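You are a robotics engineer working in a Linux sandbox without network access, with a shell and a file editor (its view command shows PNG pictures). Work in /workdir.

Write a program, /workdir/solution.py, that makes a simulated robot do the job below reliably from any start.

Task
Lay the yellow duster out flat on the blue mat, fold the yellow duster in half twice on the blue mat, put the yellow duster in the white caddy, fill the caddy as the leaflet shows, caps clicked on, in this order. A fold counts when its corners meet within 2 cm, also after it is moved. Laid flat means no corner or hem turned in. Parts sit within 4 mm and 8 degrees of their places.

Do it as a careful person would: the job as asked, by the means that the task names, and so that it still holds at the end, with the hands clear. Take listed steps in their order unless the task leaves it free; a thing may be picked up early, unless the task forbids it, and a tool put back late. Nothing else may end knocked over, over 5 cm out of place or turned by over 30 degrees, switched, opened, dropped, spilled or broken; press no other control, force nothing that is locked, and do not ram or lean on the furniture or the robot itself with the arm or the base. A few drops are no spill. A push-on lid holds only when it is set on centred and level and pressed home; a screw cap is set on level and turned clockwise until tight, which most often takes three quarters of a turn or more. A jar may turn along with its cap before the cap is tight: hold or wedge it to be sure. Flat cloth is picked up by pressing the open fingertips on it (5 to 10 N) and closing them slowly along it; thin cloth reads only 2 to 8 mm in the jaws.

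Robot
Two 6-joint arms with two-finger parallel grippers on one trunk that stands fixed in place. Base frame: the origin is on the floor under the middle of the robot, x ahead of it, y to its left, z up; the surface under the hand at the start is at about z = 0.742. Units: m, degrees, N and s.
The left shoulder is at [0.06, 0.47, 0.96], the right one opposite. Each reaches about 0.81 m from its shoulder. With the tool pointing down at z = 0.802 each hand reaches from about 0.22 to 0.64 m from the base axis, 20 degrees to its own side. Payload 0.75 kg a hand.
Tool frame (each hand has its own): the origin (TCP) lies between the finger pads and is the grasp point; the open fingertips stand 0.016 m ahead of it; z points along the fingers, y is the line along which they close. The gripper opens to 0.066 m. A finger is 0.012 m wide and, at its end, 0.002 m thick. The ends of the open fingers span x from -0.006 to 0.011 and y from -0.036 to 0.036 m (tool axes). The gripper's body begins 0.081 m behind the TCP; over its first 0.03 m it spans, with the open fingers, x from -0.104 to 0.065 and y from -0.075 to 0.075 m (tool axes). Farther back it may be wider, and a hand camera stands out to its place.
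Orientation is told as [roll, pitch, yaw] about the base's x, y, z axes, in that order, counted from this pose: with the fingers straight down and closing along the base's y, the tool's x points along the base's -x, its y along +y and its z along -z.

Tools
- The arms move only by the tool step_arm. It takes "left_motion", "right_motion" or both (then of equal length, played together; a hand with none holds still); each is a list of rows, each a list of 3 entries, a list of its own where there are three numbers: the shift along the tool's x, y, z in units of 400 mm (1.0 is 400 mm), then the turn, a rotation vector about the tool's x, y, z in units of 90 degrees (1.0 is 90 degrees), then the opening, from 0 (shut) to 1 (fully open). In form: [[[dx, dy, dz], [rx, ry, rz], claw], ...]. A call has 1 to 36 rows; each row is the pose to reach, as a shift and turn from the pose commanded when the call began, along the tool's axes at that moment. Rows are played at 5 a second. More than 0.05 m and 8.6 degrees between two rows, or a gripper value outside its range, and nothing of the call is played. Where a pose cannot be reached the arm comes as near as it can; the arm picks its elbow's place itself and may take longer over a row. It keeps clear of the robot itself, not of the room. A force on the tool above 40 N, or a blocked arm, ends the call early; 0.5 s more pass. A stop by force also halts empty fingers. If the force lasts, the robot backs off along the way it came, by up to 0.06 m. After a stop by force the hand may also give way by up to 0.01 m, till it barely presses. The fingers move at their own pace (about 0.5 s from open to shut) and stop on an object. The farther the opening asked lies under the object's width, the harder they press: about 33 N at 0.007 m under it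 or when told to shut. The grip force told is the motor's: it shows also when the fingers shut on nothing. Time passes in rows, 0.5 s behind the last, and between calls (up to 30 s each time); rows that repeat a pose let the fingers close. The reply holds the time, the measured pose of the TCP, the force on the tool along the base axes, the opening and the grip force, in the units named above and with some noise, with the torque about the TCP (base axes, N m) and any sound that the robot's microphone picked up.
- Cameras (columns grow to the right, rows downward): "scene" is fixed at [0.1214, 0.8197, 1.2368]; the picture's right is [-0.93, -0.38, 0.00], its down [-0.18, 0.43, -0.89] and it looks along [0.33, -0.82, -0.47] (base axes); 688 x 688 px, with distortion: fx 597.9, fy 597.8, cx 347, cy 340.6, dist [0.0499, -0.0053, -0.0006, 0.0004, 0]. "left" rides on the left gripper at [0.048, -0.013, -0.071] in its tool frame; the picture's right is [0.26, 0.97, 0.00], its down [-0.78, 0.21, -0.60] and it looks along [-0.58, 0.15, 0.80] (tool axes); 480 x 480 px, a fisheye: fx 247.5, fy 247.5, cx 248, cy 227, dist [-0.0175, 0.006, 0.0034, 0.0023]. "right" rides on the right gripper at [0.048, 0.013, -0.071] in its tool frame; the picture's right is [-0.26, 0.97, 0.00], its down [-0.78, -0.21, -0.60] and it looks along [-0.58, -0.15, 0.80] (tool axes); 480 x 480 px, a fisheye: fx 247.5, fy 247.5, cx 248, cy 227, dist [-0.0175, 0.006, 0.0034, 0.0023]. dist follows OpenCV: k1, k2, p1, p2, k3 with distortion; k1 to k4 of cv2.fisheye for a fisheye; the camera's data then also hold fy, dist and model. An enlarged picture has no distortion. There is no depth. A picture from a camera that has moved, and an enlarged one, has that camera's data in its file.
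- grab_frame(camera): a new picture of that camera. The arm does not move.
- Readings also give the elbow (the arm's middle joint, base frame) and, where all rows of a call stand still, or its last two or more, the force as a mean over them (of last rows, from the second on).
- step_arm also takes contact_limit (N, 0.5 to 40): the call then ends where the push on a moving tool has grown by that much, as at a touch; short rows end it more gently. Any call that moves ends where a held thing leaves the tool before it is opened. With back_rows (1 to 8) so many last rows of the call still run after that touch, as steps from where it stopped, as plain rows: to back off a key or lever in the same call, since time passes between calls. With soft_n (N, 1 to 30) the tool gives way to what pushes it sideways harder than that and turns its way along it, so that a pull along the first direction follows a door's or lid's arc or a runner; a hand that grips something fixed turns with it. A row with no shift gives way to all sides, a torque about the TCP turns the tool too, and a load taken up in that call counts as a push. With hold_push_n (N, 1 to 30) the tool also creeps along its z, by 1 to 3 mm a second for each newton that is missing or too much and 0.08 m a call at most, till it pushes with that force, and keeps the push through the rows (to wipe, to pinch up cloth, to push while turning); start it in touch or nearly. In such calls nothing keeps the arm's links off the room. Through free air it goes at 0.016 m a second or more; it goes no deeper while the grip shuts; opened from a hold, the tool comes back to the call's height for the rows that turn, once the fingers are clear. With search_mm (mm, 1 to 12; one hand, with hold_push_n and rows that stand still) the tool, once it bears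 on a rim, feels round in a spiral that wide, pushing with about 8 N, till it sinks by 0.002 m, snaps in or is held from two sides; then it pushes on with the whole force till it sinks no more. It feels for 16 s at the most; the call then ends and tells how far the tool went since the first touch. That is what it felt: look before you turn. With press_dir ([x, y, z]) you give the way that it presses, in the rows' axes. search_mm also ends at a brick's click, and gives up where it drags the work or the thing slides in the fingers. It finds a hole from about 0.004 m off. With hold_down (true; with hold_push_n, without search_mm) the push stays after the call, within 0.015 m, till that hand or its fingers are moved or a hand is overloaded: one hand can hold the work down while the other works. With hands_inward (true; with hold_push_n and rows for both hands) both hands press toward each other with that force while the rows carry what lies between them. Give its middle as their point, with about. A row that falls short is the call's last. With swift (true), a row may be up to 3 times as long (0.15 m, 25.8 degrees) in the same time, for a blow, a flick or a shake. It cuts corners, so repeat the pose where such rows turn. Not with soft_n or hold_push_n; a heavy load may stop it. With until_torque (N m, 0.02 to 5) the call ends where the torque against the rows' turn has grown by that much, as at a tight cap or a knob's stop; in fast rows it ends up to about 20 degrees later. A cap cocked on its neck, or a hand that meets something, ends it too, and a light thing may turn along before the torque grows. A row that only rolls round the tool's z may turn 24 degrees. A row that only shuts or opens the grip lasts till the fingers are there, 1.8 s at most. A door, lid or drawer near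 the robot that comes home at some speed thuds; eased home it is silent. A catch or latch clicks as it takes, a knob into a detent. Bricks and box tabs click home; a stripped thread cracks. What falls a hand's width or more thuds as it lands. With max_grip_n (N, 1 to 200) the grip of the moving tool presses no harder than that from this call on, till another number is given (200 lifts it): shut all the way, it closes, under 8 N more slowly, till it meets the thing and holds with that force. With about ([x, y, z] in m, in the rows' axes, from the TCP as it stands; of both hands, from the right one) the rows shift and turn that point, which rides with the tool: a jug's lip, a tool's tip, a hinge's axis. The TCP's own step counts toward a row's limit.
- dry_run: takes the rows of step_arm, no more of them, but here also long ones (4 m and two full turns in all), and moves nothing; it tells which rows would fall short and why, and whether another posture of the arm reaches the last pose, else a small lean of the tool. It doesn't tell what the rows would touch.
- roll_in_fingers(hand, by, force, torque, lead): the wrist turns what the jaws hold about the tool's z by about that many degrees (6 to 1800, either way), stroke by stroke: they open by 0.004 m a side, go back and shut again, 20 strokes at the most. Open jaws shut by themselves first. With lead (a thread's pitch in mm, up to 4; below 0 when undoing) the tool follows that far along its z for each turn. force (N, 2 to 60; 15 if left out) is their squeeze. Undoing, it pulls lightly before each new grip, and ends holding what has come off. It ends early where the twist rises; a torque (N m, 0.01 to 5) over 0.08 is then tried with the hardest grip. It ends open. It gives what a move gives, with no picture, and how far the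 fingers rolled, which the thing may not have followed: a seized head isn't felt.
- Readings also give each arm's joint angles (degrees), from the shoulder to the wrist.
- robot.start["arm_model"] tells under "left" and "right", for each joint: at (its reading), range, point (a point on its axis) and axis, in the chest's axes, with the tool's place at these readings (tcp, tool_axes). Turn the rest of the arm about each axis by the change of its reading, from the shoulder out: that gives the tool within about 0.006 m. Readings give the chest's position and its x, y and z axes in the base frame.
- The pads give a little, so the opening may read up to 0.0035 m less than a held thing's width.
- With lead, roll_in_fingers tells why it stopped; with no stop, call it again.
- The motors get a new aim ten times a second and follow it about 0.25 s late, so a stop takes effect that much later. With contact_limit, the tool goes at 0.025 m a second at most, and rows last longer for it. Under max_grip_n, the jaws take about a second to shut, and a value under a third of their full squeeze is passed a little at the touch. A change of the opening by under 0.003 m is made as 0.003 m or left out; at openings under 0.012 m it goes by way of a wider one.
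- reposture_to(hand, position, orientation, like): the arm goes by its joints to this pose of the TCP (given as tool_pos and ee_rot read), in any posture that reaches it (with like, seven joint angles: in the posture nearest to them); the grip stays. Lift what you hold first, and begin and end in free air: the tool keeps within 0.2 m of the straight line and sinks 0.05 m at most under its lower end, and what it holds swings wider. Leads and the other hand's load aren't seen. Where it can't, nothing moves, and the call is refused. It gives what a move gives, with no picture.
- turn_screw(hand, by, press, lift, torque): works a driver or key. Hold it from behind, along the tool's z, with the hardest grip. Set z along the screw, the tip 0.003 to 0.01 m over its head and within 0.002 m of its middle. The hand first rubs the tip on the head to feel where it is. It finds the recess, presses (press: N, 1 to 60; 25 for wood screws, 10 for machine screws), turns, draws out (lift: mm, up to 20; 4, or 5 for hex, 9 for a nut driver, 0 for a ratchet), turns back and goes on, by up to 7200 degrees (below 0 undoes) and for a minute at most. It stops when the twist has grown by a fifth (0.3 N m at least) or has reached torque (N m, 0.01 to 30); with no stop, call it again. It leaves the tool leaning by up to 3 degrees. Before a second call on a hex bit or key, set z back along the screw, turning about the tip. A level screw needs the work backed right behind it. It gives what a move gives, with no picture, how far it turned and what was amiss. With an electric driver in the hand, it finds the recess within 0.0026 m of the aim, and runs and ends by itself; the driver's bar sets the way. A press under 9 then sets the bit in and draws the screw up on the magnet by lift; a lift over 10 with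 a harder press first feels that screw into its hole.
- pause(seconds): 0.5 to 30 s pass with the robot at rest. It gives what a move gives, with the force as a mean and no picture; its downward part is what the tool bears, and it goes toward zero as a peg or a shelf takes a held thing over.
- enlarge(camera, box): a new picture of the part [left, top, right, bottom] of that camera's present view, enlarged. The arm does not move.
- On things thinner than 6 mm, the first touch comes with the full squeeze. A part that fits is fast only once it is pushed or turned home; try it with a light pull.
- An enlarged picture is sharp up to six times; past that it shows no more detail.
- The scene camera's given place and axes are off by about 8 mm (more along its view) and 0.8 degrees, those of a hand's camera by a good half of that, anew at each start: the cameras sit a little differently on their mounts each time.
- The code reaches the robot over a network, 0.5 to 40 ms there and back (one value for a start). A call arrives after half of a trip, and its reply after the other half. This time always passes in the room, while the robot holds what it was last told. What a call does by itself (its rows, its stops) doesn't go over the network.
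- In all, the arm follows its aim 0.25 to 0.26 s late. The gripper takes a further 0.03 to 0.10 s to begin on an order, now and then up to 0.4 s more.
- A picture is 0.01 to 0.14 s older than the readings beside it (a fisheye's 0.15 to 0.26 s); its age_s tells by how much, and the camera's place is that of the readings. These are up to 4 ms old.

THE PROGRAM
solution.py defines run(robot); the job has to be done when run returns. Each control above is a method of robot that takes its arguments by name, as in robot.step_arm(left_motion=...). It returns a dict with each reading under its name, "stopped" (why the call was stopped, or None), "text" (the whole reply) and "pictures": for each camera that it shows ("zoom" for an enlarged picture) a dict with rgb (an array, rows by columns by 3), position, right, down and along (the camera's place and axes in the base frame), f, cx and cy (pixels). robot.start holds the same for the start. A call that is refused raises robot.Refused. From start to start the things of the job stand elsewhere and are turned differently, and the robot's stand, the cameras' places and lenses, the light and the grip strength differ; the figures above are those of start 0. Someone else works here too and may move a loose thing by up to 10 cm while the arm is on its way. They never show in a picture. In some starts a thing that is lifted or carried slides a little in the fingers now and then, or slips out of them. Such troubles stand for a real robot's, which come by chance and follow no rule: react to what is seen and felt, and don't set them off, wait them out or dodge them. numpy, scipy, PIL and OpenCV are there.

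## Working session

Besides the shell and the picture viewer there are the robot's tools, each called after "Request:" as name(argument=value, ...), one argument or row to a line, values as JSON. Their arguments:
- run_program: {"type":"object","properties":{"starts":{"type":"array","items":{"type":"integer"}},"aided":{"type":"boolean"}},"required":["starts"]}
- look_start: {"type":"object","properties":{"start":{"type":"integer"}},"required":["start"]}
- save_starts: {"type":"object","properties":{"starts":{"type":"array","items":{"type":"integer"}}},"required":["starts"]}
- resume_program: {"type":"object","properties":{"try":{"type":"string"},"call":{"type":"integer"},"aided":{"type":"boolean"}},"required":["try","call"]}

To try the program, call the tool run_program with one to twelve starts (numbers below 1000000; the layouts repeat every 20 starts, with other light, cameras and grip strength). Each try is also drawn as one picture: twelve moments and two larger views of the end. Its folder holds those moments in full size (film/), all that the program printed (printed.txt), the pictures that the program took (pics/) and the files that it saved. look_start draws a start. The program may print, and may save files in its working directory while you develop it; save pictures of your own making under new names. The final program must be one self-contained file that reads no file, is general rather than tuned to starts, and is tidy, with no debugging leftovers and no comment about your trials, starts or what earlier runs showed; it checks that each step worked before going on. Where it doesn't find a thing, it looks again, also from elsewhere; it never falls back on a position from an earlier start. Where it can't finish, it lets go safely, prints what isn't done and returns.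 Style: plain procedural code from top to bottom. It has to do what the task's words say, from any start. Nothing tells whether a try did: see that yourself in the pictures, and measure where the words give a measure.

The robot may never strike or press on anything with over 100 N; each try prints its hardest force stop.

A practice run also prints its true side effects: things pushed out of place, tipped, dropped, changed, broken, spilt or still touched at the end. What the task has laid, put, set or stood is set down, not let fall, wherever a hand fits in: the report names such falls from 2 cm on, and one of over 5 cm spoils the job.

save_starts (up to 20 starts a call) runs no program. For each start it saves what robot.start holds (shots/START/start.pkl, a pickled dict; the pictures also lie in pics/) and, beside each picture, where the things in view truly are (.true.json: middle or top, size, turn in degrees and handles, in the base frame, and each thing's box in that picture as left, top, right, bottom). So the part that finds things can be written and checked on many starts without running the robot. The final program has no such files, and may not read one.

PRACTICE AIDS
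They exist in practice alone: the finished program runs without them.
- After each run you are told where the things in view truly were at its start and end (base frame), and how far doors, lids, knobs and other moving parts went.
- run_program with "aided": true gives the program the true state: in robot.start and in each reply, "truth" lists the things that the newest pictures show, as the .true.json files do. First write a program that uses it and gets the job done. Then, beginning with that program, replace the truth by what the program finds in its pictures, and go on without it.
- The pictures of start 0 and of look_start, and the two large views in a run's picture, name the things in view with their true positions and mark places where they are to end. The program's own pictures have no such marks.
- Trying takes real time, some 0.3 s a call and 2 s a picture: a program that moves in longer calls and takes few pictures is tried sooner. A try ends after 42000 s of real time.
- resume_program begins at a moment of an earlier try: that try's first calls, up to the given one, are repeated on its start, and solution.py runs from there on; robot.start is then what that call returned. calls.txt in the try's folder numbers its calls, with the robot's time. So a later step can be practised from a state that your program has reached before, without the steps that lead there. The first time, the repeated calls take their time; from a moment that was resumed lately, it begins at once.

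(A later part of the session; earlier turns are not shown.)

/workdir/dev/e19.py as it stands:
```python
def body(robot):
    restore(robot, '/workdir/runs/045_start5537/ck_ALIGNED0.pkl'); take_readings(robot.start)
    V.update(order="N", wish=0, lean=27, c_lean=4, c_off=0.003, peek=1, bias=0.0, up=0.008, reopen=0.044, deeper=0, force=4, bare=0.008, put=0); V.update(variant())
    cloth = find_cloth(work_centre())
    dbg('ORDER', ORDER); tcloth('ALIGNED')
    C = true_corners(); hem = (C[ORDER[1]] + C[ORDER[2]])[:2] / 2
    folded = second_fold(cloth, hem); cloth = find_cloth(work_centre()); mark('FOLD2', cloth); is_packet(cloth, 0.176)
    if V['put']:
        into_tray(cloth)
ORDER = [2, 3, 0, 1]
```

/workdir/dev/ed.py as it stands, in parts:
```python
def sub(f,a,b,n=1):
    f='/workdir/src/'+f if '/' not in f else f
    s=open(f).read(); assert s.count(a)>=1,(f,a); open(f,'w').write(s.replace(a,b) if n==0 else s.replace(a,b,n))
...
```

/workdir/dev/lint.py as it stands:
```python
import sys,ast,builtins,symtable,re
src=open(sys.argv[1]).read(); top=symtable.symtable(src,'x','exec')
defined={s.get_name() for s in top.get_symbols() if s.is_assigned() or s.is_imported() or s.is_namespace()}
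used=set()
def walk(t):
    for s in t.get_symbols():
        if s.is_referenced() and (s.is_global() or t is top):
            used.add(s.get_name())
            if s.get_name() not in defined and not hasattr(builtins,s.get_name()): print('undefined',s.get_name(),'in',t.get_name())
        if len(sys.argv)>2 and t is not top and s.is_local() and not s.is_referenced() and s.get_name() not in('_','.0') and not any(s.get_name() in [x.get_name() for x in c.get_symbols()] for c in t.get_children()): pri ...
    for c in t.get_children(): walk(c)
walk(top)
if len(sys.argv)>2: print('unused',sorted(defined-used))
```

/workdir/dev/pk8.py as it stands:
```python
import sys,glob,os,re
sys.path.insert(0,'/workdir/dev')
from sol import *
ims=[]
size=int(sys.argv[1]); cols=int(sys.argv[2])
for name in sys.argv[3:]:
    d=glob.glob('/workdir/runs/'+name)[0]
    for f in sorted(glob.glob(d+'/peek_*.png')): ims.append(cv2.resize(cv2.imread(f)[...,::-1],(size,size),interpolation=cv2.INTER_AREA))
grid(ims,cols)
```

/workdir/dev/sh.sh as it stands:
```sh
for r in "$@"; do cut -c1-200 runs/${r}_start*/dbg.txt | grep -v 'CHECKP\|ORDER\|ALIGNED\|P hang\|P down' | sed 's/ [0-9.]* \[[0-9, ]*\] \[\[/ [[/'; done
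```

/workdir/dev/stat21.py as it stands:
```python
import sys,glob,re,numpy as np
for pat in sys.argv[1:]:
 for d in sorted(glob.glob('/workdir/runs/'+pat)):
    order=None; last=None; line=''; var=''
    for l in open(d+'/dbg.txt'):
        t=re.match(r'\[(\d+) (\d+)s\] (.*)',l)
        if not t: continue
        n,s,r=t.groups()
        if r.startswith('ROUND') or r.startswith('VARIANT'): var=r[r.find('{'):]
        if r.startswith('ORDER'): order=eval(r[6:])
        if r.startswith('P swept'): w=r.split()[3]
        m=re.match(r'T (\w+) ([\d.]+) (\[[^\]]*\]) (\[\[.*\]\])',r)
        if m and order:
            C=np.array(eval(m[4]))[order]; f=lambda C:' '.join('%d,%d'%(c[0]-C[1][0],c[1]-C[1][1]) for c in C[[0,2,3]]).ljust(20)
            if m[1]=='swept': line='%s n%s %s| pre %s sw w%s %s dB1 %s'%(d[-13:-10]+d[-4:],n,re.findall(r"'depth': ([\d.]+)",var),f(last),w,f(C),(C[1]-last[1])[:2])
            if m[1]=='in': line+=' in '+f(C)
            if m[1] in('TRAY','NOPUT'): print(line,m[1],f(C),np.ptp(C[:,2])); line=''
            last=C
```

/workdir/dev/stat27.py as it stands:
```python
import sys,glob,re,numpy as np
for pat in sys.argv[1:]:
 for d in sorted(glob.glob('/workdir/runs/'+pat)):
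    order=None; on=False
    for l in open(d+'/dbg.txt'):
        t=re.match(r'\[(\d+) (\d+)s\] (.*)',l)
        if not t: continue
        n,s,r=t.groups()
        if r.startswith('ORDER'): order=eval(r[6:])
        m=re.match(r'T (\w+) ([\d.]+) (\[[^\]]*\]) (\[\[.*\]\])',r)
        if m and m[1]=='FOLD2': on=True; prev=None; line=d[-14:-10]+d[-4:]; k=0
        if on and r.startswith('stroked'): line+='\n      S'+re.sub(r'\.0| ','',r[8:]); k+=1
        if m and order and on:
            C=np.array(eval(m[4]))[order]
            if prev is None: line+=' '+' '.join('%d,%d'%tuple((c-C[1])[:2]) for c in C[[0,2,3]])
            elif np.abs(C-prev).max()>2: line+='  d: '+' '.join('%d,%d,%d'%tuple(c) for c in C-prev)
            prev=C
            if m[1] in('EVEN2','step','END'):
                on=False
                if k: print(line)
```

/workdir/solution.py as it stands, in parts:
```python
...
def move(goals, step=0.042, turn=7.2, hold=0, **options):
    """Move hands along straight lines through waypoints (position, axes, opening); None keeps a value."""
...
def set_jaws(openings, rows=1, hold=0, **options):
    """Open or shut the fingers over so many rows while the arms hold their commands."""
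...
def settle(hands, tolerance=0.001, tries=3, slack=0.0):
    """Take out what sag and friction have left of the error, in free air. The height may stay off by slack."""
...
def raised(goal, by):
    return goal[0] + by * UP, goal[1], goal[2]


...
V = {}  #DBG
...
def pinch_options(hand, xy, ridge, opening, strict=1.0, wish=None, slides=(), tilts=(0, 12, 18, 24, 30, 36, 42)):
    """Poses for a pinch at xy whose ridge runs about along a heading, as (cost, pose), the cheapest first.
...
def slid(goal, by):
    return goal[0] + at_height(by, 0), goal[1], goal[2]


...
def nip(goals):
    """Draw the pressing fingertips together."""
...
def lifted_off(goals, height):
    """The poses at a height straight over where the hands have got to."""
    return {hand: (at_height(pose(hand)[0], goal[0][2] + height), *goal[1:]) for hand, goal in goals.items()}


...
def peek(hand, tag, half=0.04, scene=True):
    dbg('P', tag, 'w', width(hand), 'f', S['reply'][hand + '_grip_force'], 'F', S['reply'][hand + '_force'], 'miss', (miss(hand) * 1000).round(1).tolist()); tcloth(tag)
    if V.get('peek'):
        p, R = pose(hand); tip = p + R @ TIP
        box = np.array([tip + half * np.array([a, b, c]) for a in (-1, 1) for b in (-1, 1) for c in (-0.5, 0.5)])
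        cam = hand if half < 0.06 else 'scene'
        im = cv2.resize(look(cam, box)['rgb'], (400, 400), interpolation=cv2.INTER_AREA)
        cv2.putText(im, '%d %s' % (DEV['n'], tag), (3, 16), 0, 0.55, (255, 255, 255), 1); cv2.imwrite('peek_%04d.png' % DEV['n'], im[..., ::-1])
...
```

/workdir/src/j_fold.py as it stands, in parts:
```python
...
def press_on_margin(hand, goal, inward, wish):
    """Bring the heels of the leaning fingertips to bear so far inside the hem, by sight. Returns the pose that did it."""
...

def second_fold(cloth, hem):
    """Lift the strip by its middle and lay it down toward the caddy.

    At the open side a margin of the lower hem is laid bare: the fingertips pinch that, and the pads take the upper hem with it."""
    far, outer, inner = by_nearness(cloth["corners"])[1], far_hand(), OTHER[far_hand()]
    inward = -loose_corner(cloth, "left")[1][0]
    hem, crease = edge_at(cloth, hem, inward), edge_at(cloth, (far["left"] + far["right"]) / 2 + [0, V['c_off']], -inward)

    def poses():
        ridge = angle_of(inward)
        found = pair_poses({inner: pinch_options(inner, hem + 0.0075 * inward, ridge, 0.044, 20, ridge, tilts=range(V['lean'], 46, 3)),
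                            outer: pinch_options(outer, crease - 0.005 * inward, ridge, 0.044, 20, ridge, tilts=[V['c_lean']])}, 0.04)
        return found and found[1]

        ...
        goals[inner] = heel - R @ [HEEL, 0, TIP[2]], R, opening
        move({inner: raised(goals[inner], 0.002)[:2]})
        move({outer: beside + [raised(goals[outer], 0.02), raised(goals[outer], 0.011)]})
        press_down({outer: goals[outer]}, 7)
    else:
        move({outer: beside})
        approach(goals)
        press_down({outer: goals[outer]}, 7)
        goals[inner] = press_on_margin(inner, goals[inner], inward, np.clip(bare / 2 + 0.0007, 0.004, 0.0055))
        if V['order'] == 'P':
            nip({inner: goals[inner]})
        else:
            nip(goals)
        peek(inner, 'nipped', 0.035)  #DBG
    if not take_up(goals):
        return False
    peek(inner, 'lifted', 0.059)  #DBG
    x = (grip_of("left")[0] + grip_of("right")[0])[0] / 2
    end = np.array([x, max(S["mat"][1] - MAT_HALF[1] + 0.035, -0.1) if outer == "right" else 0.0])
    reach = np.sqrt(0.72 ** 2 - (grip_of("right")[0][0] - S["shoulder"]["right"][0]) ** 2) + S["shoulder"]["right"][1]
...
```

View /workdir/v/a.png

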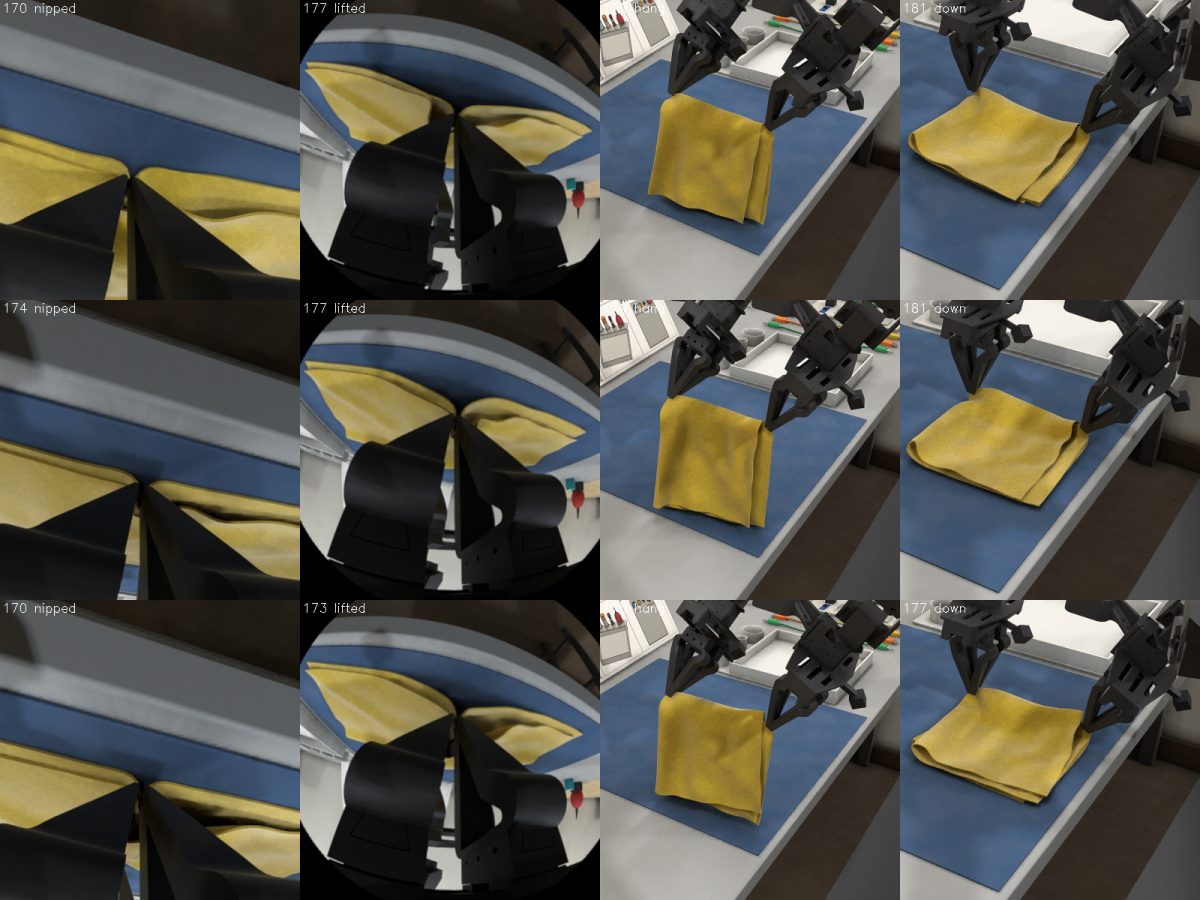

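```bash
cd /workdir; diff dev/src_044/j_fold.py dev/src_045/j_fold.py | head -150; diff dev/src_044/h_clothdo.py dev/src_045/h_clothdo.py
```

```text
66c66
<     return fold_over(end - [0.22, 0], end, 90, 0.002, 0.157)
---
>     return fold_over(end - [0.22, 0], end, 90, -0.002, 0.157)
75,78c75,79
< def extent(cloth):
<     """The depth and the width of the rectangle round the duster."""
<     near, far = by_nearness(cloth["box"])
<     return norm(far["left"] - near["left"]), norm(near["left"] - near["right"])
---
> def extent(cloth, within):
>     """The duster's depth and width, so far from its left and near sides."""
>     corner, sides = loose_corner(cloth, "left")
>     inside = (corner - cloth["outline"]) @ sides.T
>     return np.ptp(inside[inside[:, 1] < within, 0]), np.ptp(inside[inside[:, 0] < within, 1])
82c83,85
<     """Look at the loose corners from close by. Returns that of the uppermost layer or None, and those that stand out under it."""
---
>     """Look at the loose corners from close by.
> 
>     Returns that of the uppermost layer or None, the corner of the angle that holds them all, and those that stand out under it."""
89,93c92,97
<             lower = [point for point in outer_corners(view, at - layers * LAYER / 2 * UP, sides) if norm(point - top) > 0.007]
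<             DEV['log'][-1]['view'].update(lower=lower)  #DBG
<             dbg('read', hand[0], (top * 1000).round().tolist(), [((p - top) * 1000).round().tolist() for p in lower])  #DBG
<             return top, sorted(lower, key=lambda point: -point @ sides[0])
<     return None, []
---
>             outer, rim = outer_corners(view, at - layers * LAYER / 2 * UP, sides)
>             lower = [point for point in outer if norm(point - top) > 0.007]
>             DEV['log'][-1]['view'].update(lower=lower + [rim])  #DBG
>             dbg('read', hand[0], (top * 1000).round().tolist(), 'rim', ((rim - top) * 1000).round().tolist(), [((p - top) * 1000).round().tolist() for p in lower])  #DBG
>             return top, rim, sorted(lower, key=lambda point: -point @ sides[0])
>     return None, None, []
125c129
<             top, lower = read_corner(hand, corner, sides, 2)
---
>             top, _, lower = read_corner(hand, corner, sides, 2)
129c133
<                 slide = below[hand] + [0, -0.005] - top
---
>                 slide = below[hand] + [0, -0.0065 + 0.0015 * SIDE[hand]] - top
144,145c148,149
< def hem_at(view, near, inward):
<     """Where the duster begins, on the line through a point, and how far its lower layer lies bare there."""
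---
> def hem_at(view, near, inward, z):
>     """Where the duster begins, at a height, on the line through a point."""
147,148c151,158
<     seen = sample(cloth_mask(view).astype(np.float32), project(view, np.c_[line, np.full(len(line), MAT_Z + 0.001)])[None])[0]
<     hem = line[np.argmax(seen > 0.5)]
---
>     seen = sample(cloth_mask(view).astype(np.float32), project(view, np.c_[line, np.full(len(line), z)])[None])[0]
>     return line[np.argmax(seen > 0.5)]
> 
> 
> def margin_at(hand, near, inward):
>     """Look at the hem about a point. Returns where the duster begins, and how far its lower layer lies bare there."""
>     view = look(hand, box_round(near + 0.01 * inward, 0.045))
>     hem = hem_at(view, near, inward, MAT_Z + 0.001)
153a164,181
> def press_on_margin(hand, goal, inward, wish):
>     """Bring the heels of the leaning fingertips to bear so far inside the hem, by sight. Returns the pose that did it."""
>     for attempt in range(3):
>         press_down({hand: goal}, 7)
>         p, R = pose(hand)
>         heels = [p + R @ [HEEL, side * (goal[2] / 2 - 0.004), TIP[2]] for side in (-1, 1)]
>         view = look(hand, box_round(heels[0] / 2 + heels[1] / 2, 0.035))
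>         lack = wish - np.mean([(heel[:2] - hem_at(view, heel[:2], inward, heel[2])) @ inward for heel in heels])
>         DEV['log'][-1]['view'].update(tag='heel', heels=heels, hems=[hem_at(view, heel[:2], inward, heel[2]) for heel in heels])  #DBG
>         dbg('heel', round((wish - lack) * 1000, 1), 'wish', round(wish * 1000, 1), 'z', round((heels[0][2] - MAT_Z) * 1000, 1))  #DBG
>         if abs(lack) < 0.0016 or attempt == 2:
>             break
>         goal = slid(goal, at_most(lack * inward, 0.006))
>         move({hand: [lifted_off({hand: goal}, 0.012)[hand], raised(goal, 0.025), raised(goal, 0.011)]}, step=0.015)
>     move(shifted([hand], {hand: -0.002 * inward}))
>     return goal
> 
> 
160c188
<     hem, crease = edge_at(cloth, hem, inward), edge_at(cloth, (far["left"] + far["right"]) / 2 + [0, 0.0035], -inward)
---
>     hem, crease = edge_at(cloth, hem, inward), edge_at(cloth, (far["left"] + far["right"]) / 2 + [0, V['c_off']], -inward)
162,163c190,191
<     def poses(inset):
<         leaning = [option for option in pinch_options(inner, hem + inset * inward, angle_of(inward), 0.044, 20, angle_of(inward))
---
>     def poses():
>         leaning = [option for option in pinch_options(inner, hem + 0.0075 * inward, angle_of(inward), 0.044, 20, angle_of(inward))
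165c193
<         found = pair_poses({inner: leaning, outer: pinch_options(outer, crease - 0.003 * inward, angle_of(inward), 0.044, 20, angle_of(inward))})
---
>         found = pair_poses({inner: leaning, outer: pinch_options(outer, crease - 0.006 * inward, angle_of(inward), 0.044, 20, angle_of(inward))})
168c196
<     goals, inset = poses(0.01), 0.01
---
>     goals = poses()
174c202
<         hem, bare = hem_at(look(inner, box_round(hem + 0.01 * inward, 0.045)), hem, inward)
---
>         hem, bare = margin_at(inner, hem, inward)
176,178c204
<         inset = max(0.009, bare + V['n_in'])
<         goals = poses(inset) or goals
<         lack = 0.0075 - bare
---
>         goals, lack = poses() or goals, 0.008 - bare
181c207
<         pushing = {inner: raised(slid(goals[inner], (bare + 0.017 - inset) * inward), 2 * LAYER)}
---
>         pushing = {inner: raised(slid(goals[inner], (bare + 0.0095) * inward), 2 * LAYER)}
186c212,215
<     if not pinch(goals, force=7):
---
>     approach(goals)
>     goals[inner] = press_on_margin(inner, goals[inner], inward, np.clip(bare / 2, 0.003, 0.005))
>     press_down({outer: goals[outer]}, 7)
>     if not take_up(goals):
194a224,231
> def pat_down(hover, hand, tip, outward, layers):
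>     """Come down aslant on the tip of a corner, so that it lies flat if it stood up, and go back."""
>     goal = tips_at(tip - 0.005 * outward, ground_at(tip) + layers * LAYER + 0.001, hover[1], STROKING)
>     move({hand: [raised(slid(goal, -0.024 * outward), 0.04), raised(slid(goal, -0.02 * outward), 0.018), raised(slid(goal, -0.002 * outward), 0.005)]}, step=0.02)
>     move({hand: pressed(hand, goal, 4)}, step=0.008, hold=1)
>     move({hand: [lifted_off({hand: goal}, 0.03)[hand], hover]}, step=0.025, hold=1)
> 
> 
196c233
<     """Stroke the uppermost of the four corners toward the others if it lies too far from them. Tells whether they then meet."""
---
>     """Pat the uppermost of the four corners down, and stroke it toward the others if it lies off them. Tells whether they then meet."""
198,200c235,237
<     hovers = go_over_corners({"left": (corner, sides)})
<     for attempt in range(4 if hovers else 0):
<         top, lower = read_corner("left", corner, sides, 4)
---
>     hovers, patted = go_over_corners({"left": (corner, sides)}), False
>     for attempt in range(7 if hovers else 0):
>         top, rim, _ = read_corner("left", corner, sides, 4)
202c239
<         if top is None:
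---
>         if top is None or norm(rim - top) > 0.035:
204,205c241,245
<         slide = max([point - top for point in lower] + [np.zeros(2)], key=norm)
<         if norm(slide) < (0.011 if attempt else 0.0165):
---
>         slide = rim - [0.004, 0.001] @ sides - top
>         if attempt and norm(slide) > 0.007 + 0.0005 * attempt:
>             stroke_from(hovers, {"left": top - 0.016 * sides.sum(0)}, {"left": slide}, 4)
73,81c73,78
< def nip(goals, force, gives):
<     """Press the fingertips down, slide them by what the pinch takes up of the cloth, and draw them together."""
<     if press_down(goals, force):
<         if gives:
<             move(shifted(goals, gives), step=0.006)
<         for _ in range(3):
<             set_jaws({hand: 0.0 for hand in goals}, hold=1, max_grip_n=CLOTH_GRIP)
<             if all(width(hand) < 0.0008 or S["reply"][hand + "_grip_force"] > 0.7 * CLOTH_GRIP for hand in goals):
<                 break
---
> def nip(goals):
>     """Draw the pressing fingertips together."""
>     for _ in range(3):
>         set_jaws({hand: 0.0 for hand in goals}, hold=1, max_grip_n=CLOTH_GRIP)
>         if all(width(hand) < 0.0008 or S["reply"][hand + "_grip_force"] > 0.7 * CLOTH_GRIP for hand in goals):
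>             break
94,97c91,93
< def pinch(goals, gives=None, force=6):
<     """Pinch up the duster. Tells whether every hand has cloth; if not, all let go."""
<     approach(goals)
<     nip(goals, force, gives)
---
> def take_up(goals):
>     """With the fingertips pressed on it, pinch the duster and lift it a little. Tells whether every hand has cloth; if not, all let go."""
>     nip(goals)
103c99,100
<         nip(missed, 10, gives)
---
>         press_down(missed, 10)
>         nip(missed)
110a108,115
> 
> 
> def pinch(goals, gives=None):
>     """Press the fingertips down, slide them by what the pinch takes up of the cloth, and take the duster up."""
>     approach(goals)
>     if press_down(goals, 6) and gives:
>         move(shifted(goals, gives), step=0.006)
>     return take_up(goals)
```

```bash
cd /workdir; PYTHONPATH=dev python3 - <<'E'
from ed import *
sub('j_fold.py','''        goals[inner] = press_on_margin(inner, goals[inner], inward, np.clip(bare / 2 + 0.0007, 0.004, 0.0055))
        if V['order'] == 'P':
            nip({inner: goals[inner]})
''','''        goals[inner] = press_on_margin(inner, goals[inner], inward, V['wish'] or np.clip(bare / 2 + 0.0007, 0.004, 0.0055))
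        peek(inner, 'pressed', 0.035)  #DBG
        if V['order'] == 'P':
            nip({inner: goals[inner]})
            if V['deeper']:
                goals[inner] = pinch_deeper(inner, goals[inner], inward)
''')
sub('j_fold.py','def second_fold','''def pinch_deeper(hand, goal, inward):
    """Let go of the ridge that has been pinched up, come down over it farther in and take it again. Returns the pose that did it."""
    here = lifted_off({hand: goal}, 0.0)[hand]
    move({hand: raised(here, 0.002)[:2]}, step=0.01)
    set_jaws({hand: V['reopen']}, hold=1)
    goal = slid((*here[:2], V['reopen']), V['deeper'] * inward)
    back = -0.022 * here[1][:, 2] / -here[1][2, 2]
    move({hand: [(here[0] + back, here[1]), raised(goal, 0.024), raised(goal, V['up'])]}, step=0.012, hold=1)
    settle([hand], 0.0015, 2)
    peek(hand, 'again', 0.035)  #DBG
    nip({hand: goal})
    return goal


def second_fold''')
sub('j_fold.py','pinch_options(inner, hem + 0.0075 * inward, ridge, 0.044,',"pinch_options(inner, hem + ((V['wish'] or 0.0045) + 0.005) * inward, ridge, V['n_open'],")
sub('j_fold.py','pinch_options(outer, crease - 0.005 * inward, ridge, 0.044,',"pinch_options(outer, crease - V['c_in'] * inward, ridge, V['c_open'],")
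sub('j_fold.py','(bare + 0.0095) * inward','(bare + 0.0075) * inward')
E
sed -i 's/V.update(order="N",/V.update(n_open=0.044, c_open=0.044, c_in=0.003, order="P",/' dev/e19.py
cat > dev/queue.txt <<'E'
dict(lean=45, wish=0.004)
dict(bias=0.009)
dict(wish=0.0075)
dict(deeper=0.014,reopen=0.026,up=0.014)
dict(c_open=0.028)
E
python3 build.py dev/e19.py; python3 dev/lint.py solution.py
```

```text
(no output)
```

Request:
resume_program(
  try="045_start5537",
  call=155,
  aided=true,
)

```text
start 5537: the program ran to its end; ended at 267 s after 34 calls; force stops 0; side effects: none; picture: runs/056_start5537/film.png
truly, at the start (base frame, m): yellow duster middle [0.367, 0.277, 0.766], its own corners [[0.42, 0.317, 0.741], [0.465, 0.242, 0.741], [0.327, 0.285, 0.802], [0.314, 0.368, 0.741]], 20% lying open; blue mat top [0.516, -0.04, 0.742], turned -90.0 degrees; white caddy top [0.469, -0.375, 0.745], turned -90.0 degrees; screen mist bottle middle [0.608, 0.233, 0.79], turned -59.0 degrees; swab tube middle [0.736, 0.234, 0.781], turned -174.0 degrees; lens brush middle [0.691, 0.311, 0.783], turned 100.0 degrees; air blower middle [0.528, 0.382, 0.797], turned 180.0 degrees; bottle cap middle [0.498, 0.298, 0.755], turned -40.0 degrees; tube cap middle [0.668, 0.263, 0.747], turned 102.0 degrees
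truly, at the end (base frame, m): yellow duster middle [0.4, -0.038, 0.748], its own corners [[0.336, 0.043, 0.75], [0.327, 0.032, 0.75], [0.33, 0.033, 0.743], [0.323, 0.042, 0.746]], 26% lying open; blue mat top [0.516, -0.04, 0.742], turned -90.0 degrees; white caddy top [0.469, -0.375, 0.745], turned -90.0 degrees; screen mist bottle middle [0.608, 0.233, 0.79], turned -59.0 degrees; swab tube middle [0.736, 0.234, 0.781], turned -174.0 degrees; lens brush middle [0.691, 0.311, 0.783], turned 100.0 degrees; air blower middle [0.528, 0.382, 0.797], turned 180.0 degrees; bottle cap middle [0.498, 0.298, 0.755], turned -40.0 degrees; tube cap middle [0.668, 0.263, 0.747], turned 102.0 degrees
```

Request:
resume_program(
  try="045_start5537",
  call=155,
  aided=true,
)

```text
start 5537: the program ran to its end; ended at 262 s after 28 calls; force stops 0; side effects: none; picture: runs/057_start5537/film.png
truly, at the start (base frame, m): yellow duster middle [0.367, 0.277, 0.766], its own corners [[0.42, 0.317, 0.741], [0.465, 0.242, 0.741], [0.327, 0.285, 0.802], [0.314, 0.368, 0.741]], 20% lying open; blue mat top [0.516, -0.04, 0.742], turned -90.0 degrees; white caddy top [0.469, -0.375, 0.745], turned -90.0 degrees; screen mist bottle middle [0.608, 0.233, 0.79], turned -59.0 degrees; swab tube middle [0.736, 0.234, 0.781], turned -174.0 degrees; lens brush middle [0.691, 0.311, 0.783], turned 100.0 degrees; air blower middle [0.528, 0.382, 0.797], turned 180.0 degrees; bottle cap middle [0.498, 0.298, 0.755], turned -40.0 degrees; tube cap middle [0.668, 0.263, 0.747], turned 102.0 degrees
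truly, at the end (base frame, m): yellow duster middle [0.4, -0.034, 0.747], its own corners [[0.328, 0.044, 0.748], [0.33, 0.042, 0.75], [0.325, 0.037, 0.743], [0.319, 0.039, 0.747]], 26% lying open; blue mat top [0.516, -0.04, 0.742], turned -90.0 degrees; white caddy top [0.469, -0.375, 0.745], turned -90.0 degrees; screen mist bottle middle [0.608, 0.233, 0.79], turned -59.0 degrees; swab tube middle [0.736, 0.234, 0.781], turned -174.0 degrees; lens brush middle [0.691, 0.311, 0.783], turned 100.0 degrees; air blower middle [0.528, 0.382, 0.797], turned 180.0 degrees; bottle cap middle [0.498, 0.298, 0.755], turned -40.0 degrees; tube cap middle [0.668, 0.263, 0.747], turned 102.0 degrees
```

Request:
resume_program(
  try="045_start5537",
  call=155,
  aided=true,
)

```text
start 5537: the program ran to its end; ended at 261 s after 28 calls; force stops 0; side effects: none; picture: runs/058_start5537/film.png
truly, at the start (base frame, m): yellow duster middle [0.367, 0.277, 0.766], its own corners [[0.42, 0.317, 0.741], [0.465, 0.242, 0.741], [0.327, 0.285, 0.802], [0.314, 0.368, 0.741]], 20% lying open; blue mat top [0.516, -0.04, 0.742], turned -90.0 degrees; white caddy top [0.469, -0.375, 0.745], turned -90.0 degrees; screen mist bottle middle [0.608, 0.233, 0.79], turned -59.0 degrees; swab tube middle [0.736, 0.234, 0.781], turned -174.0 degrees; lens brush middle [0.691, 0.311, 0.783], turned 100.0 degrees; air blower middle [0.528, 0.382, 0.797], turned 180.0 degrees; bottle cap middle [0.498, 0.298, 0.755], turned -40.0 degrees; tube cap middle [0.668, 0.263, 0.747], turned 102.0 degrees
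truly, at the end (base frame, m): yellow duster middle [0.402, -0.033, 0.748], its own corners [[0.332, 0.044, 0.749], [0.346, 0.05, 0.749], [0.33, 0.038, 0.743], [0.315, 0.039, 0.745]], 26% lying open; blue mat top [0.516, -0.04, 0.742], turned -90.0 degrees; white caddy top [0.469, -0.375, 0.745], turned -90.0 degrees; screen mist bottle middle [0.608, 0.233, 0.79], turned -59.0 degrees; swab tube middle [0.736, 0.234, 0.781], turned -174.0 degrees; lens brush middle [0.691, 0.311, 0.783], turned 100.0 degrees; air blower middle [0.528, 0.382, 0.797], turned 180.0 degrees; bottle cap middle [0.498, 0.298, 0.755], turned -40.0 degrees; tube cap middle [0.668, 0.263, 0.747], turned 102.0 degrees
```

Request:
resume_program(
  try="045_start5537",
  call=155,
  aided=true,
)

```text
start 5537: the program ran to its end; ended at 273 s after 37 calls; force stops 0; side effects: none; picture: runs/059_start5537/film.png
truly, at the start (base frame, m): yellow duster middle [0.367, 0.277, 0.766], its own corners [[0.42, 0.317, 0.741], [0.465, 0.242, 0.741], [0.327, 0.285, 0.802], [0.314, 0.368, 0.741]], 20% lying open; blue mat top [0.516, -0.04, 0.742], turned -90.0 degrees; white caddy top [0.469, -0.375, 0.745], turned -90.0 degrees; screen mist bottle middle [0.608, 0.233, 0.79], turned -59.0 degrees; swab tube middle [0.736, 0.234, 0.781], turned -174.0 degrees; lens brush middle [0.691, 0.311, 0.783], turned 100.0 degrees; air blower middle [0.528, 0.382, 0.797], turned 180.0 degrees; bottle cap middle [0.498, 0.298, 0.755], turned -40.0 degrees; tube cap middle [0.668, 0.263, 0.747], turned 102.0 degrees
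truly, at the end (base frame, m): yellow duster middle [0.398, -0.036, 0.747], its own corners [[0.324, 0.046, 0.75], [0.314, 0.023, 0.747], [0.334, 0.044, 0.743], [0.33, 0.045, 0.747]], 26% lying open; blue mat top [0.516, -0.04, 0.742], turned -90.0 degrees; white caddy top [0.469, -0.375, 0.745], turned -90.0 degrees; screen mist bottle middle [0.608, 0.233, 0.79], turned -59.0 degrees; swab tube middle [0.736, 0.234, 0.781], turned -174.0 degrees; lens brush middle [0.691, 0.311, 0.783], turned 100.0 degrees; air blower middle [0.528, 0.382, 0.797], turned 180.0 degrees; bottle cap middle [0.498, 0.298, 0.755], turned -40.0 degrees; tube cap middle [0.668, 0.263, 0.747], turned 102.0 degrees
```

Request:
resume_program(
  try="045_start5537",
  call=155,
  aided=true,
)

```text
start 5537: the program ran to its end; ended at 276 s after 42 calls; force stops 0; side effects: none; picture: runs/060_start5537/film.png
truly, at the start (base frame, m): yellow duster middle [0.367, 0.277, 0.766], its own corners [[0.42, 0.317, 0.741], [0.465, 0.242, 0.741], [0.327, 0.285, 0.802], [0.314, 0.368, 0.741]], 20% lying open; blue mat top [0.516, -0.04, 0.742], turned -90.0 degrees; white caddy top [0.469, -0.375, 0.745], turned -90.0 degrees; screen mist bottle middle [0.608, 0.233, 0.79], turned -59.0 degrees; swab tube middle [0.736, 0.234, 0.781], turned -174.0 degrees; lens brush middle [0.691, 0.311, 0.783], turned 100.0 degrees; air blower middle [0.528, 0.382, 0.797], turned 180.0 degrees; bottle cap middle [0.498, 0.298, 0.755], turned -40.0 degrees; tube cap middle [0.668, 0.263, 0.747], turned 102.0 degrees
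truly, at the end (base frame, m): yellow duster middle [0.4, -0.032, 0.748], its own corners [[0.325, 0.045, 0.748], [0.335, 0.051, 0.749], [0.33, 0.038, 0.743], [0.324, 0.042, 0.745]], 26% lying open; blue mat top [0.516, -0.04, 0.742], turned -90.0 degrees; white caddy top [0.469, -0.375, 0.745], turned -90.0 degrees; screen mist bottle middle [0.608, 0.233, 0.79], turned -59.0 degrees; swab tube middle [0.736, 0.234, 0.781], turned -174.0 degrees; lens brush middle [0.691, 0.311, 0.783], turned 100.0 degrees; air blower middle [0.528, 0.382, 0.797], turned 180.0 degrees; bottle cap middle [0.498, 0.298, 0.755], turned -40.0 degrees; tube cap middle [0.668, 0.263, 0.747], turned 102.0 degrees
```

```bash
cd /workdir; sh dev/sh.sh 056 057 058 059 060 | grep -v 'P \|wall\|T hang\|T down'; python3 dev/pk8.py 250 5 '056_*' '057_*' '058_*' '059_*' '060_*'
```

```text
[155 228s] VARIANT dict(lean=45, wish=0.004)
[160 233s] hem [ 0.3075 -0.0601] [ 0.472  -0.0566] bare 6
[166 239s] heel -8.2 wish 4.0 z -0.1
[170 244s] heel 1.7 wish 4.0 z 1.2
[173 247s] heel 4.0 wish 4.0 z 1.3
[174 248s] T pressed [[313, 91, 3], [314, 84, 4], [320, -225, 5], [317, -218, 1]]
[176 251s] nip ('l', 45, 0, 0.0028, 17.6, [-3.0, 5.0, -10.0])
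[176 251s] T nipped [[304, 77, 3], [300, 59, 4], [315, -218, 6], [311, -206, 1]]
[178 253s] nip ('l', 45, 0, 0.0028, 17.1, [-3.0, 5.0, -10.0]) ('r', 4, 0, 0.0095, 16.5, [-2.0, -4.0, -9.0])
[179 255s] T lifted [[308, 77, 3], [308, 63, 5], [325, -206, 6], [310, -196, 1]]
[189 267s] T FOLD2 [[332, 42, 8], [323, 31, 8], [326, 32, 1], [319, 41, 4]]
[189 267s] SIZE [169, 171] 0.272
[155 228s] VARIANT dict(bias=0.009)
[160 233s] hem [ 0.3115 -0.0602] [ 0.472  -0.0566] bare 7
[167 241s] heel 4.2 wish 4.2 z 0.4
[168 241s] T pressed [[317, 96, 3], [319, 89, 4], [322, -226, 5], [318, -220, 1]]
[170 245s] nip ('l', 30, 0, 0.0024, 17.6, [2.0, 8.0, -10.0])
[170 245s] T nipped [[305, 79, 4], [310, 77, 5], [309, -208, 6], [312, -207, 1]]
[172 247s] nip ('l', 30, 0, 0.0024, 17.0, [2.0, 8.0, -10.0]) ('r', 4, 0, 0.0105, 15.9, [-3.0, -3.0, -10.0])
[173 248s] T lifted [[310, 79, 3], [322, 77, 3], [313, -193, 8], [306, -193, 1]]
[183 262s] T FOLD2 [[324, 43, 6], [326, 41, 8], [321, 36, 1], [315, 38, 5]]
[183 262s] SIZE [173, 164] 0.277
[155 228s] VARIANT dict(wish=0.0075)
[160 233s] hem [ 0.3115 -0.0601] [ 0.472  -0.0567] bare 7
[167 240s] heel 8.0 wish 7.5 z 0.7
[168 241s] T pressed [[318, 98, 4], [319, 90, 4], [322, -226, 5], [318, -220, 1]]
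[170 244s] nip ('l', 33, 0, 0.0024, 17.1, [-2.0, 6.0, -10.0])
[170 244s] T nipped [[306, 78, 4], [309, 76, 5], [314, -217, 5], [311, -206, 1]]
[172 247s] nip ('l', 33, 0, 0.0024, 17.3, [-2.0, 7.0, -10.0]) ('r', 4, 0, 0.0101, 15.5, [-3.0, -3.0, -10.0])
[173 249s] T lifted [[310, 79, 3], [323, 79, 3], [321, -204, 7], [307, -196, 1]]
[183 261s] T FOLD2 [[328, 43, 7], [342, 49, 7], [326, 37, 1], [311, 38, 3]]
[183 261s] SIZE [179, 164] 0.28
[155 228s] VARIANT dict(deeper=0.014,reopen=0.026,up=0.014)
[160 233s] hem [ 0.3105 -0.0601] [ 0.472  -0.0567] bare 6
[167 241s] heel 2.7 wish 4.0 z 0.6
[171 245s] heel 5.2 wish 4.0 z 0.7
[172 246s] T pressed [[318, 98, 4], [319, 91, 4], [322, -226, 5], [318, -220, 1]]
[174 249s] nip ('l', 30, 0, 0.0024, 17.5, [-4.0, 6.0, -9.0])
[177 254s] T again [[307, 81, 4], [308, 74, 4], [307, -204, 6], [309, -205, 1]]
[179 256s] nip ('l', 30, 0, 0.0032, 17.2, [0.0, -1.0, 2.0])
[179 256s] T nipped [[307, 81, 4], [302, 59, 4], [307, -204, 6], [309, -205, 1]]
[181 259s] nip ('l', 30, 0, 0.0032, 17.3, [-0.0, -1.0, 2.0]) ('r', 4, 0, 0.0105, 15.4, [-3.0, -3.0, -10.0])
[182 261s] T lifted [[310, 76, 4], [311, 55, 5], [319, -204, 6], [310, -204, 1]]
[192 273s] T FOLD2 [[320, 45, 8], [310, 22, 5], [330, 43, 1], [326, 44, 5]]
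[192 273s] SIZE [173, 166] 0.273
[155 228s] VARIANT dict(c_open=0.028)
[160 233s] hem [ 0.3105 -0.0601] [ 0.472  -0.0567] bare 7
[167 241s] heel 1.0 wish 4.4 z -0.4
[171 245s] heel 6.0 wish 4.4 z 0.5
[172 246s] T pressed [[317, 96, 4], [318, 89, 4], [322, -226, 5], [318, -219, 1]]
[174 248s] nip ('l', 30, 0, 0.0024, 17.5, [-2.0, 4.0, -10.0])
[174 248s] T nipped [[308, 83, 4], [313, 83, 5], [307, -203, 6], [308, -203, 1]]
[176 251s] nip ('l', 30, 0, 0.0024, 17.4, [-2.0, 4.0, -10.0]) ('r', 4, 0, 0.0, 21.7, [-2.0, -3.0, -10.0])
[182 258s] nip ('r', 4, 0, 0.0098, 15.9, [-4.0, -5.0, -13.0])
[183 259s] T lifted [[314, 79, 4], [324, 81, 3], [316, -200, 7], [309, -200, 1]]
[197 276s] T FOLD2 [[321, 44, 6], [331, 50, 7], [326, 37, 1], [320, 41, 3]]
[197 276s] SIZE [164, 164] 0.267
```

View /workdir/v/a.png

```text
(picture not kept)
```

```bash
cd /workdir; python3 dev/stat21.py '04[2-5]_*' | cut -c1-220; python3 dev/stat27.py '04[45]_*' | cut -c1-200
```

```text
0424800 n221 ['0.018']| pre 5,-7 4,6 5,6         sw w0.0046 5,-7 2,2 4,1         dB1 [0 0] in 1,-9 3,0 4,0         TRAY 1,-9 3,0 4,0         10
0424842 n205 ['0.021']| pre 5,-4 -3,-2 1,3       sw w0.0042 5,-3 -2,-3 2,-2      dB1 [ 0 -2] in 5,-4 -1,0 7,4        TRAY 5,-4 -1,0 7,4        7
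0424863 n229 ['0.018']| pre 22,0 -6,0 11,6       sw w0.005 20,1 -6,-1 8,-1      dB1 [ 1 -1] in 18,-1 -5,1 8,0       TRAY 18,-1 -5,2 8,0       14
0424926 n195 ['0.018']| pre 21,-2 -10,5 -4,7     sw w0.0048 20,-1 -11,0 -4,-2    dB1 [ 0 -1] in 19,1 -10,0 3,2       TRAY 19,1 -10,-1 3,1      7
0424968 n195 ['0.021']| pre 9,2 1,8 -2,3         sw w0.0041 9,2 2,6 -2,0         dB1 [0 0] in 6,-3 1,4 1,3         TRAY 6,-3 2,4 0,2         9
0424989 n217 ['0.018']| pre 5,-3 20,9 1,-5       sw w0.002 5,-3 20,9 3,-9       dB1 [0 0] in 3,-4 21,0 -13,-37    TRAY 3,-4 21,0 -13,-37    19
0425010 n231 ['0.024']| pre 6,-5 1,6 6,11        sw w0.0049 6,-5 1,1 5,4         dB1 [0 0] in 5,-5 2,0 5,4         TRAY 5,-5 2,0 5,3         5
0425031 n248 ['0.021']| pre 38,14 20,10 13,-3    sw w0.002 38,13 20,10 11,-12   dB1 [0 0] in 34,10 17,12 9,-21    TRAY 34,9 17,11 9,-22     10
0435073 n191 ['0.024']| pre 9,0 11,8 11,8        sw w0.0046 8,0 9,5 8,2          dB1 [1 0] in 5,-5 8,2 8,2         TRAY 5,-5 8,2 7,1         10
0435094 n176 ['0.021']| pre 6,-6 -9,4 -6,1       sw w0.0044 6,-6 -8,-2 -5,-5     dB1 [ 0 -1] in 4,-6 -7,-1 -3,-1     TRAY 4,-6 -7,0 -4,-2      14
0435115 n284 ['0.018']| pre 15,3 -38,-4 -26,0    sw w0.004 16,2 -38,-8 -27,-8   dB1 [-3 -1] in 35,-5 -30,-9 -3,-6   TRAY 35,-5 -30,-9 -3,-6   8
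0435179 n219 ['0.018']| pre 8,5 0,8 6,12         sw w0.004 8,5 -1,5 3,7         dB1 [ 0 -3] in 4,1 -6,3 0,6         TRAY 5,1 -5,3 0,5         5
0435182 n190 ['0.024']| pre 2,-6 16,13 1,-5      sw w0.0021 2,-6 17,13 2,-6      dB1 [0 0] in 1,-6 15,15 4,-1      TRAY 1,-7 15,14 4,-2      7
0435232 n243 ['0.018']| pre 1,-11 5,6 6,5        sw w0.0043 1,-11 4,2 5,-2       dB1 [0 0] in 0,-9 3,2 6,2         TRAY 0,-9 3,2 6,2         14
0435241 n231 ['0.024']| pre 2,-6 28,36 7,15      sw w0.0021 2,-5 33,36 13,12     dB1 [ 0 -1] in 2,-2 35,38 16,12     TRAY 2,-2 35,38 16,13     4
0445303 n316 []| pre 0,-4 1,3 13,9        sw w0.0046 0,-4 2,2 13,4        dB1 [ 0 -2] in -2,-4 3,4 15,9       TRAY -2,-4 2,4 15,9       12
0445342 n394 []| pre 4,-6 -1,1 5,4        sw w0.0021 4,-6 0,-1 6,-3       dB1 [0 0] in 3,-6 -1,1 8,1        TRAY 3,-7 -1,1 8,1        7
0445368 n196 []| pre 2,-10 0,5 5,4        sw w0.002 2,-9 0,2 3,-3        dB1 [ 0 -1] in -1,-10 0,2 -1,-11    TRAY -1,-10 0,2 0,-10     12
0445404 n215 []| pre -4,-10 -3,4 5,0      sw w0.002 -4,-11 -3,4 4,-4     dB1 [0 1] in -4,-14 -4,2 5,-15    TRAY -4,-14 -4,2 5,-15    25
0445474 n200 []| pre 2,-8 3,7 8,6         sw w0.0042 2,-7 3,3 8,-1        dB1 [ 0 -1] in 1,-6 4,5 11,3        TRAY 1,-7 4,4 11,2        11
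0445509 n189 []| pre 13,-9 1,4 7,0        sw w0.0022 12,-13 -1,1 2,-9     dB1 [1 4] in 13,-14 -1,0 0,-18    TRAY 13,-14 -2,0 -1,-17   14
0455520 n663 []| pre 19,8 7,20 3,12       sw w0.0027 20,9 6,13 -1,-5      dB1 [-1 -1] NOPUT 20,9 6,13 -1,-5      5
0455520 n675 []| pre 20,9 6,13 -1,-5      sw w0.0107 19,7 5,11 -2,-5      dB1 [1 2] in 18,8 4,8 -4,-11      TRAY 18,8 4,8 -4,-10      5
0455521 n427 []| pre 3,-8 4,4 5,4         sw w0.0041 3,-6 4,2 6,-1        dB1 [ 0 -2] in 2,-8 4,2 10,3        TRAY 2,-8 4,2 10,3        13
0455522 n226 []| pre 18,-2 2,13 4,8       sw w0.0023 18,-2 3,10 3,-5      dB1 [0 0] NOPUT 18,-2 3,10 3,-4      9
0455522 n237 []| pre 18,-2 3,10 3,-4      sw w0.0023 18,-4 2,9 -8,-13     dB1 [0 1] in 19,-5 1,7 -15,-29    TRAY 19,-5 1,7 -15,-29    17
0455522 n564 []| pre 9,-7 -11,14 -15,8    sw w0.0 9,-7 -11,14 -15,8    dB1 [0 0] NOPUT 9,-7 -11,14 -15,8    2
0455522 n580 []| pre 9,-7 -11,14 -15,8    sw w0.002 10,-9 -11,12 -16,-1  dB1 [-1  2] in 1,-11 -9,13 -20,-11  TRAY 0,-11 -9,13 -20,-11  4
0455529 n224 []| pre 13,17 -4,15 -6,11    sw w0.004 13,17 -5,13 -9,2     dB1 [0 0] in 12,11 -3,13 -6,7     TRAY 12,11 -3,13 -6,7     7
0455529 n595 []| pre 33,10 -1,14 3,5      sw w0.0 33,10 0,13 0,-8      dB1 [0 0] NOPUT 33,10 0,13 0,-8      3
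0455529 n606 []| pre 33,10 0,13 0,-8      sw w0.0025 33,10 -1,12 0,-15    dB1 [0 1] in 21,7 0,7 2,-25       TRAY 21,6 0,6 2,-25       4
0455532 n326 []| pre 13,-1 -11,0 -8,3     sw w0.0052 12,0 -10,-3 -5,-4    dB1 [ 1 -1] in 10,-2 -8,0 -1,-1     TRAY 10,-1 -8,0 -1,-1     17
0455532 n618 []| pre 13,1 3,2 4,0         sw w0.0019 13,1 3,2 3,-5        dB1 [0 0] NOPUT 13,1 3,2 2,-5        10
0455532 n629 []| pre 13,1 3,2 2,-5        sw w0.0026 12,0 3,4 1,-4        dB1 [1 1] in 10,-5 1,5 1,-2       TRAY 10,-5 1,5 1,-2       11
0455537 n213 []| pre 12,-3 9,8 2,-3       sw w0.0018 11,-3 9,8 1,-6       dB1 [1 0] NOPUT 11,-3 9,7 1,-6       4
0455537 n224 []| pre 11,-3 9,7 1,-6       sw w0.0 11,-4 8,8 1,-6       dB1 [0 1] NOPUT 11,-4 8,8 1,-6       4
0455537 n239 []| pre 11,-4 8,8 1,-6       sw w0.0 11,-4 8,7 1,-7       dB1 [0 0] NOPUT 11,-4 8,7 1,-7       4
/0455520 10,1 -2,12 14,14
      S('l',[-13,-1],[0,0],-1,0)  d: 0,0,0 -1,0,0 -9,-3,-1 -9,1,0
      S('l',[-13,-1],[1,1],-1,0)  d: 0,0,0 0,0,0 -7,-2,0 -15,-4,-2
/0455520 7,-1 -3,0 18,11
      S('l',[-17,-2],[-0,-0],-1,1)  d: 0,0,0 -2,-2,-4 -12,-3,-3 -17,-1,0
      S('l',[-11,1],[-1,-1],-1,-1)
      S('l',[-11,1],[-1,-1],-1,0)  d: 0,0,0 -1,0,0 -3,1,-1 -10,0,-2
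/0455520 20,8 4,0 5,-12
      S('l',[1,22],[-0,-1],-1,0)  d: 0,0,-2 1,1,2 3,11,-2 2,15,-2
      S('l',[-0,10],[-1,-0],-1,0)  d: 0,0,0 0,0,-3 1,8,0 0,7,-2
      S('l',[-1,10],[-0,0],-1,0)
/0455521 2,-8 10,5 17,5
      S('l',[-14,-1],[-0,-0],-1,0)  d: 0,0,0 -1,0,-2 -7,-1,1 -13,-1,0
/0455522 9,-7 -10,14 -16,3
      S('l',[5,11],[1,-0],-3,1)  d: 0,0,0 0,0,0 -1,0,0 1,5,-2
/0455523 2,0 -12,7 -8,-2  d: 0,0,0 0,0,-1 -1,0,0 -2,0,-3
      S('l',[-1,9],[0,-0],0,0)  d: 0,0,0 0,0,0 0,0,0 0,7,-2
/0455529 13,17 -3,15 -7,5
      S('l',[4,10],[1,1],-1,0)  d: 0,0,0 0,0,0 0,1,1 2,5,2
      S('l',[5,7],[1,-1],-1,0)
/0455529 32,10 4,3 6,-10  d: 0,0,1 0,0,0 -2,1,-3 0,1,-1
      S('l',[-2,18],[-0,-1],-1,0)  d: 0,0,-2 0,0,0 0,5,0 -2,7,0
      S('l',[-2,11],[1,-1],-1,0)  d: 1,0,0 0,0,0 -2,4,-1 -3,4,-1
      S('l',[4,11],[0,0],-1,0)
      S('l',[2,10],[-1,-1],-1,0)
/0455532 12,-2 0,0 14,3  d: 0,0,0 0,0,0 -1,0,-1 -1,2,-3
      S('l',[-14,0],[1,0],-2,1)  d: 0,0,0 -1,-1,-2 -8,-1,-2 -13,-1,2
      S('l',[-10,0],[0,-1],-1,0)  d: 0,0,0 0,0,0 -3,0,-1 -9,-2,0
/0455537 13,-1 11,2 4,-16
      S('l',[1,16],[1,1],-1,1)  d: 0,0,0 1,2,0 0,8,-2 -1,10,0
      S('l',[1,14],[1,0],-1,0)  d: 0,0,0 0,-1,0 -1,-1,0 0,5,0
```

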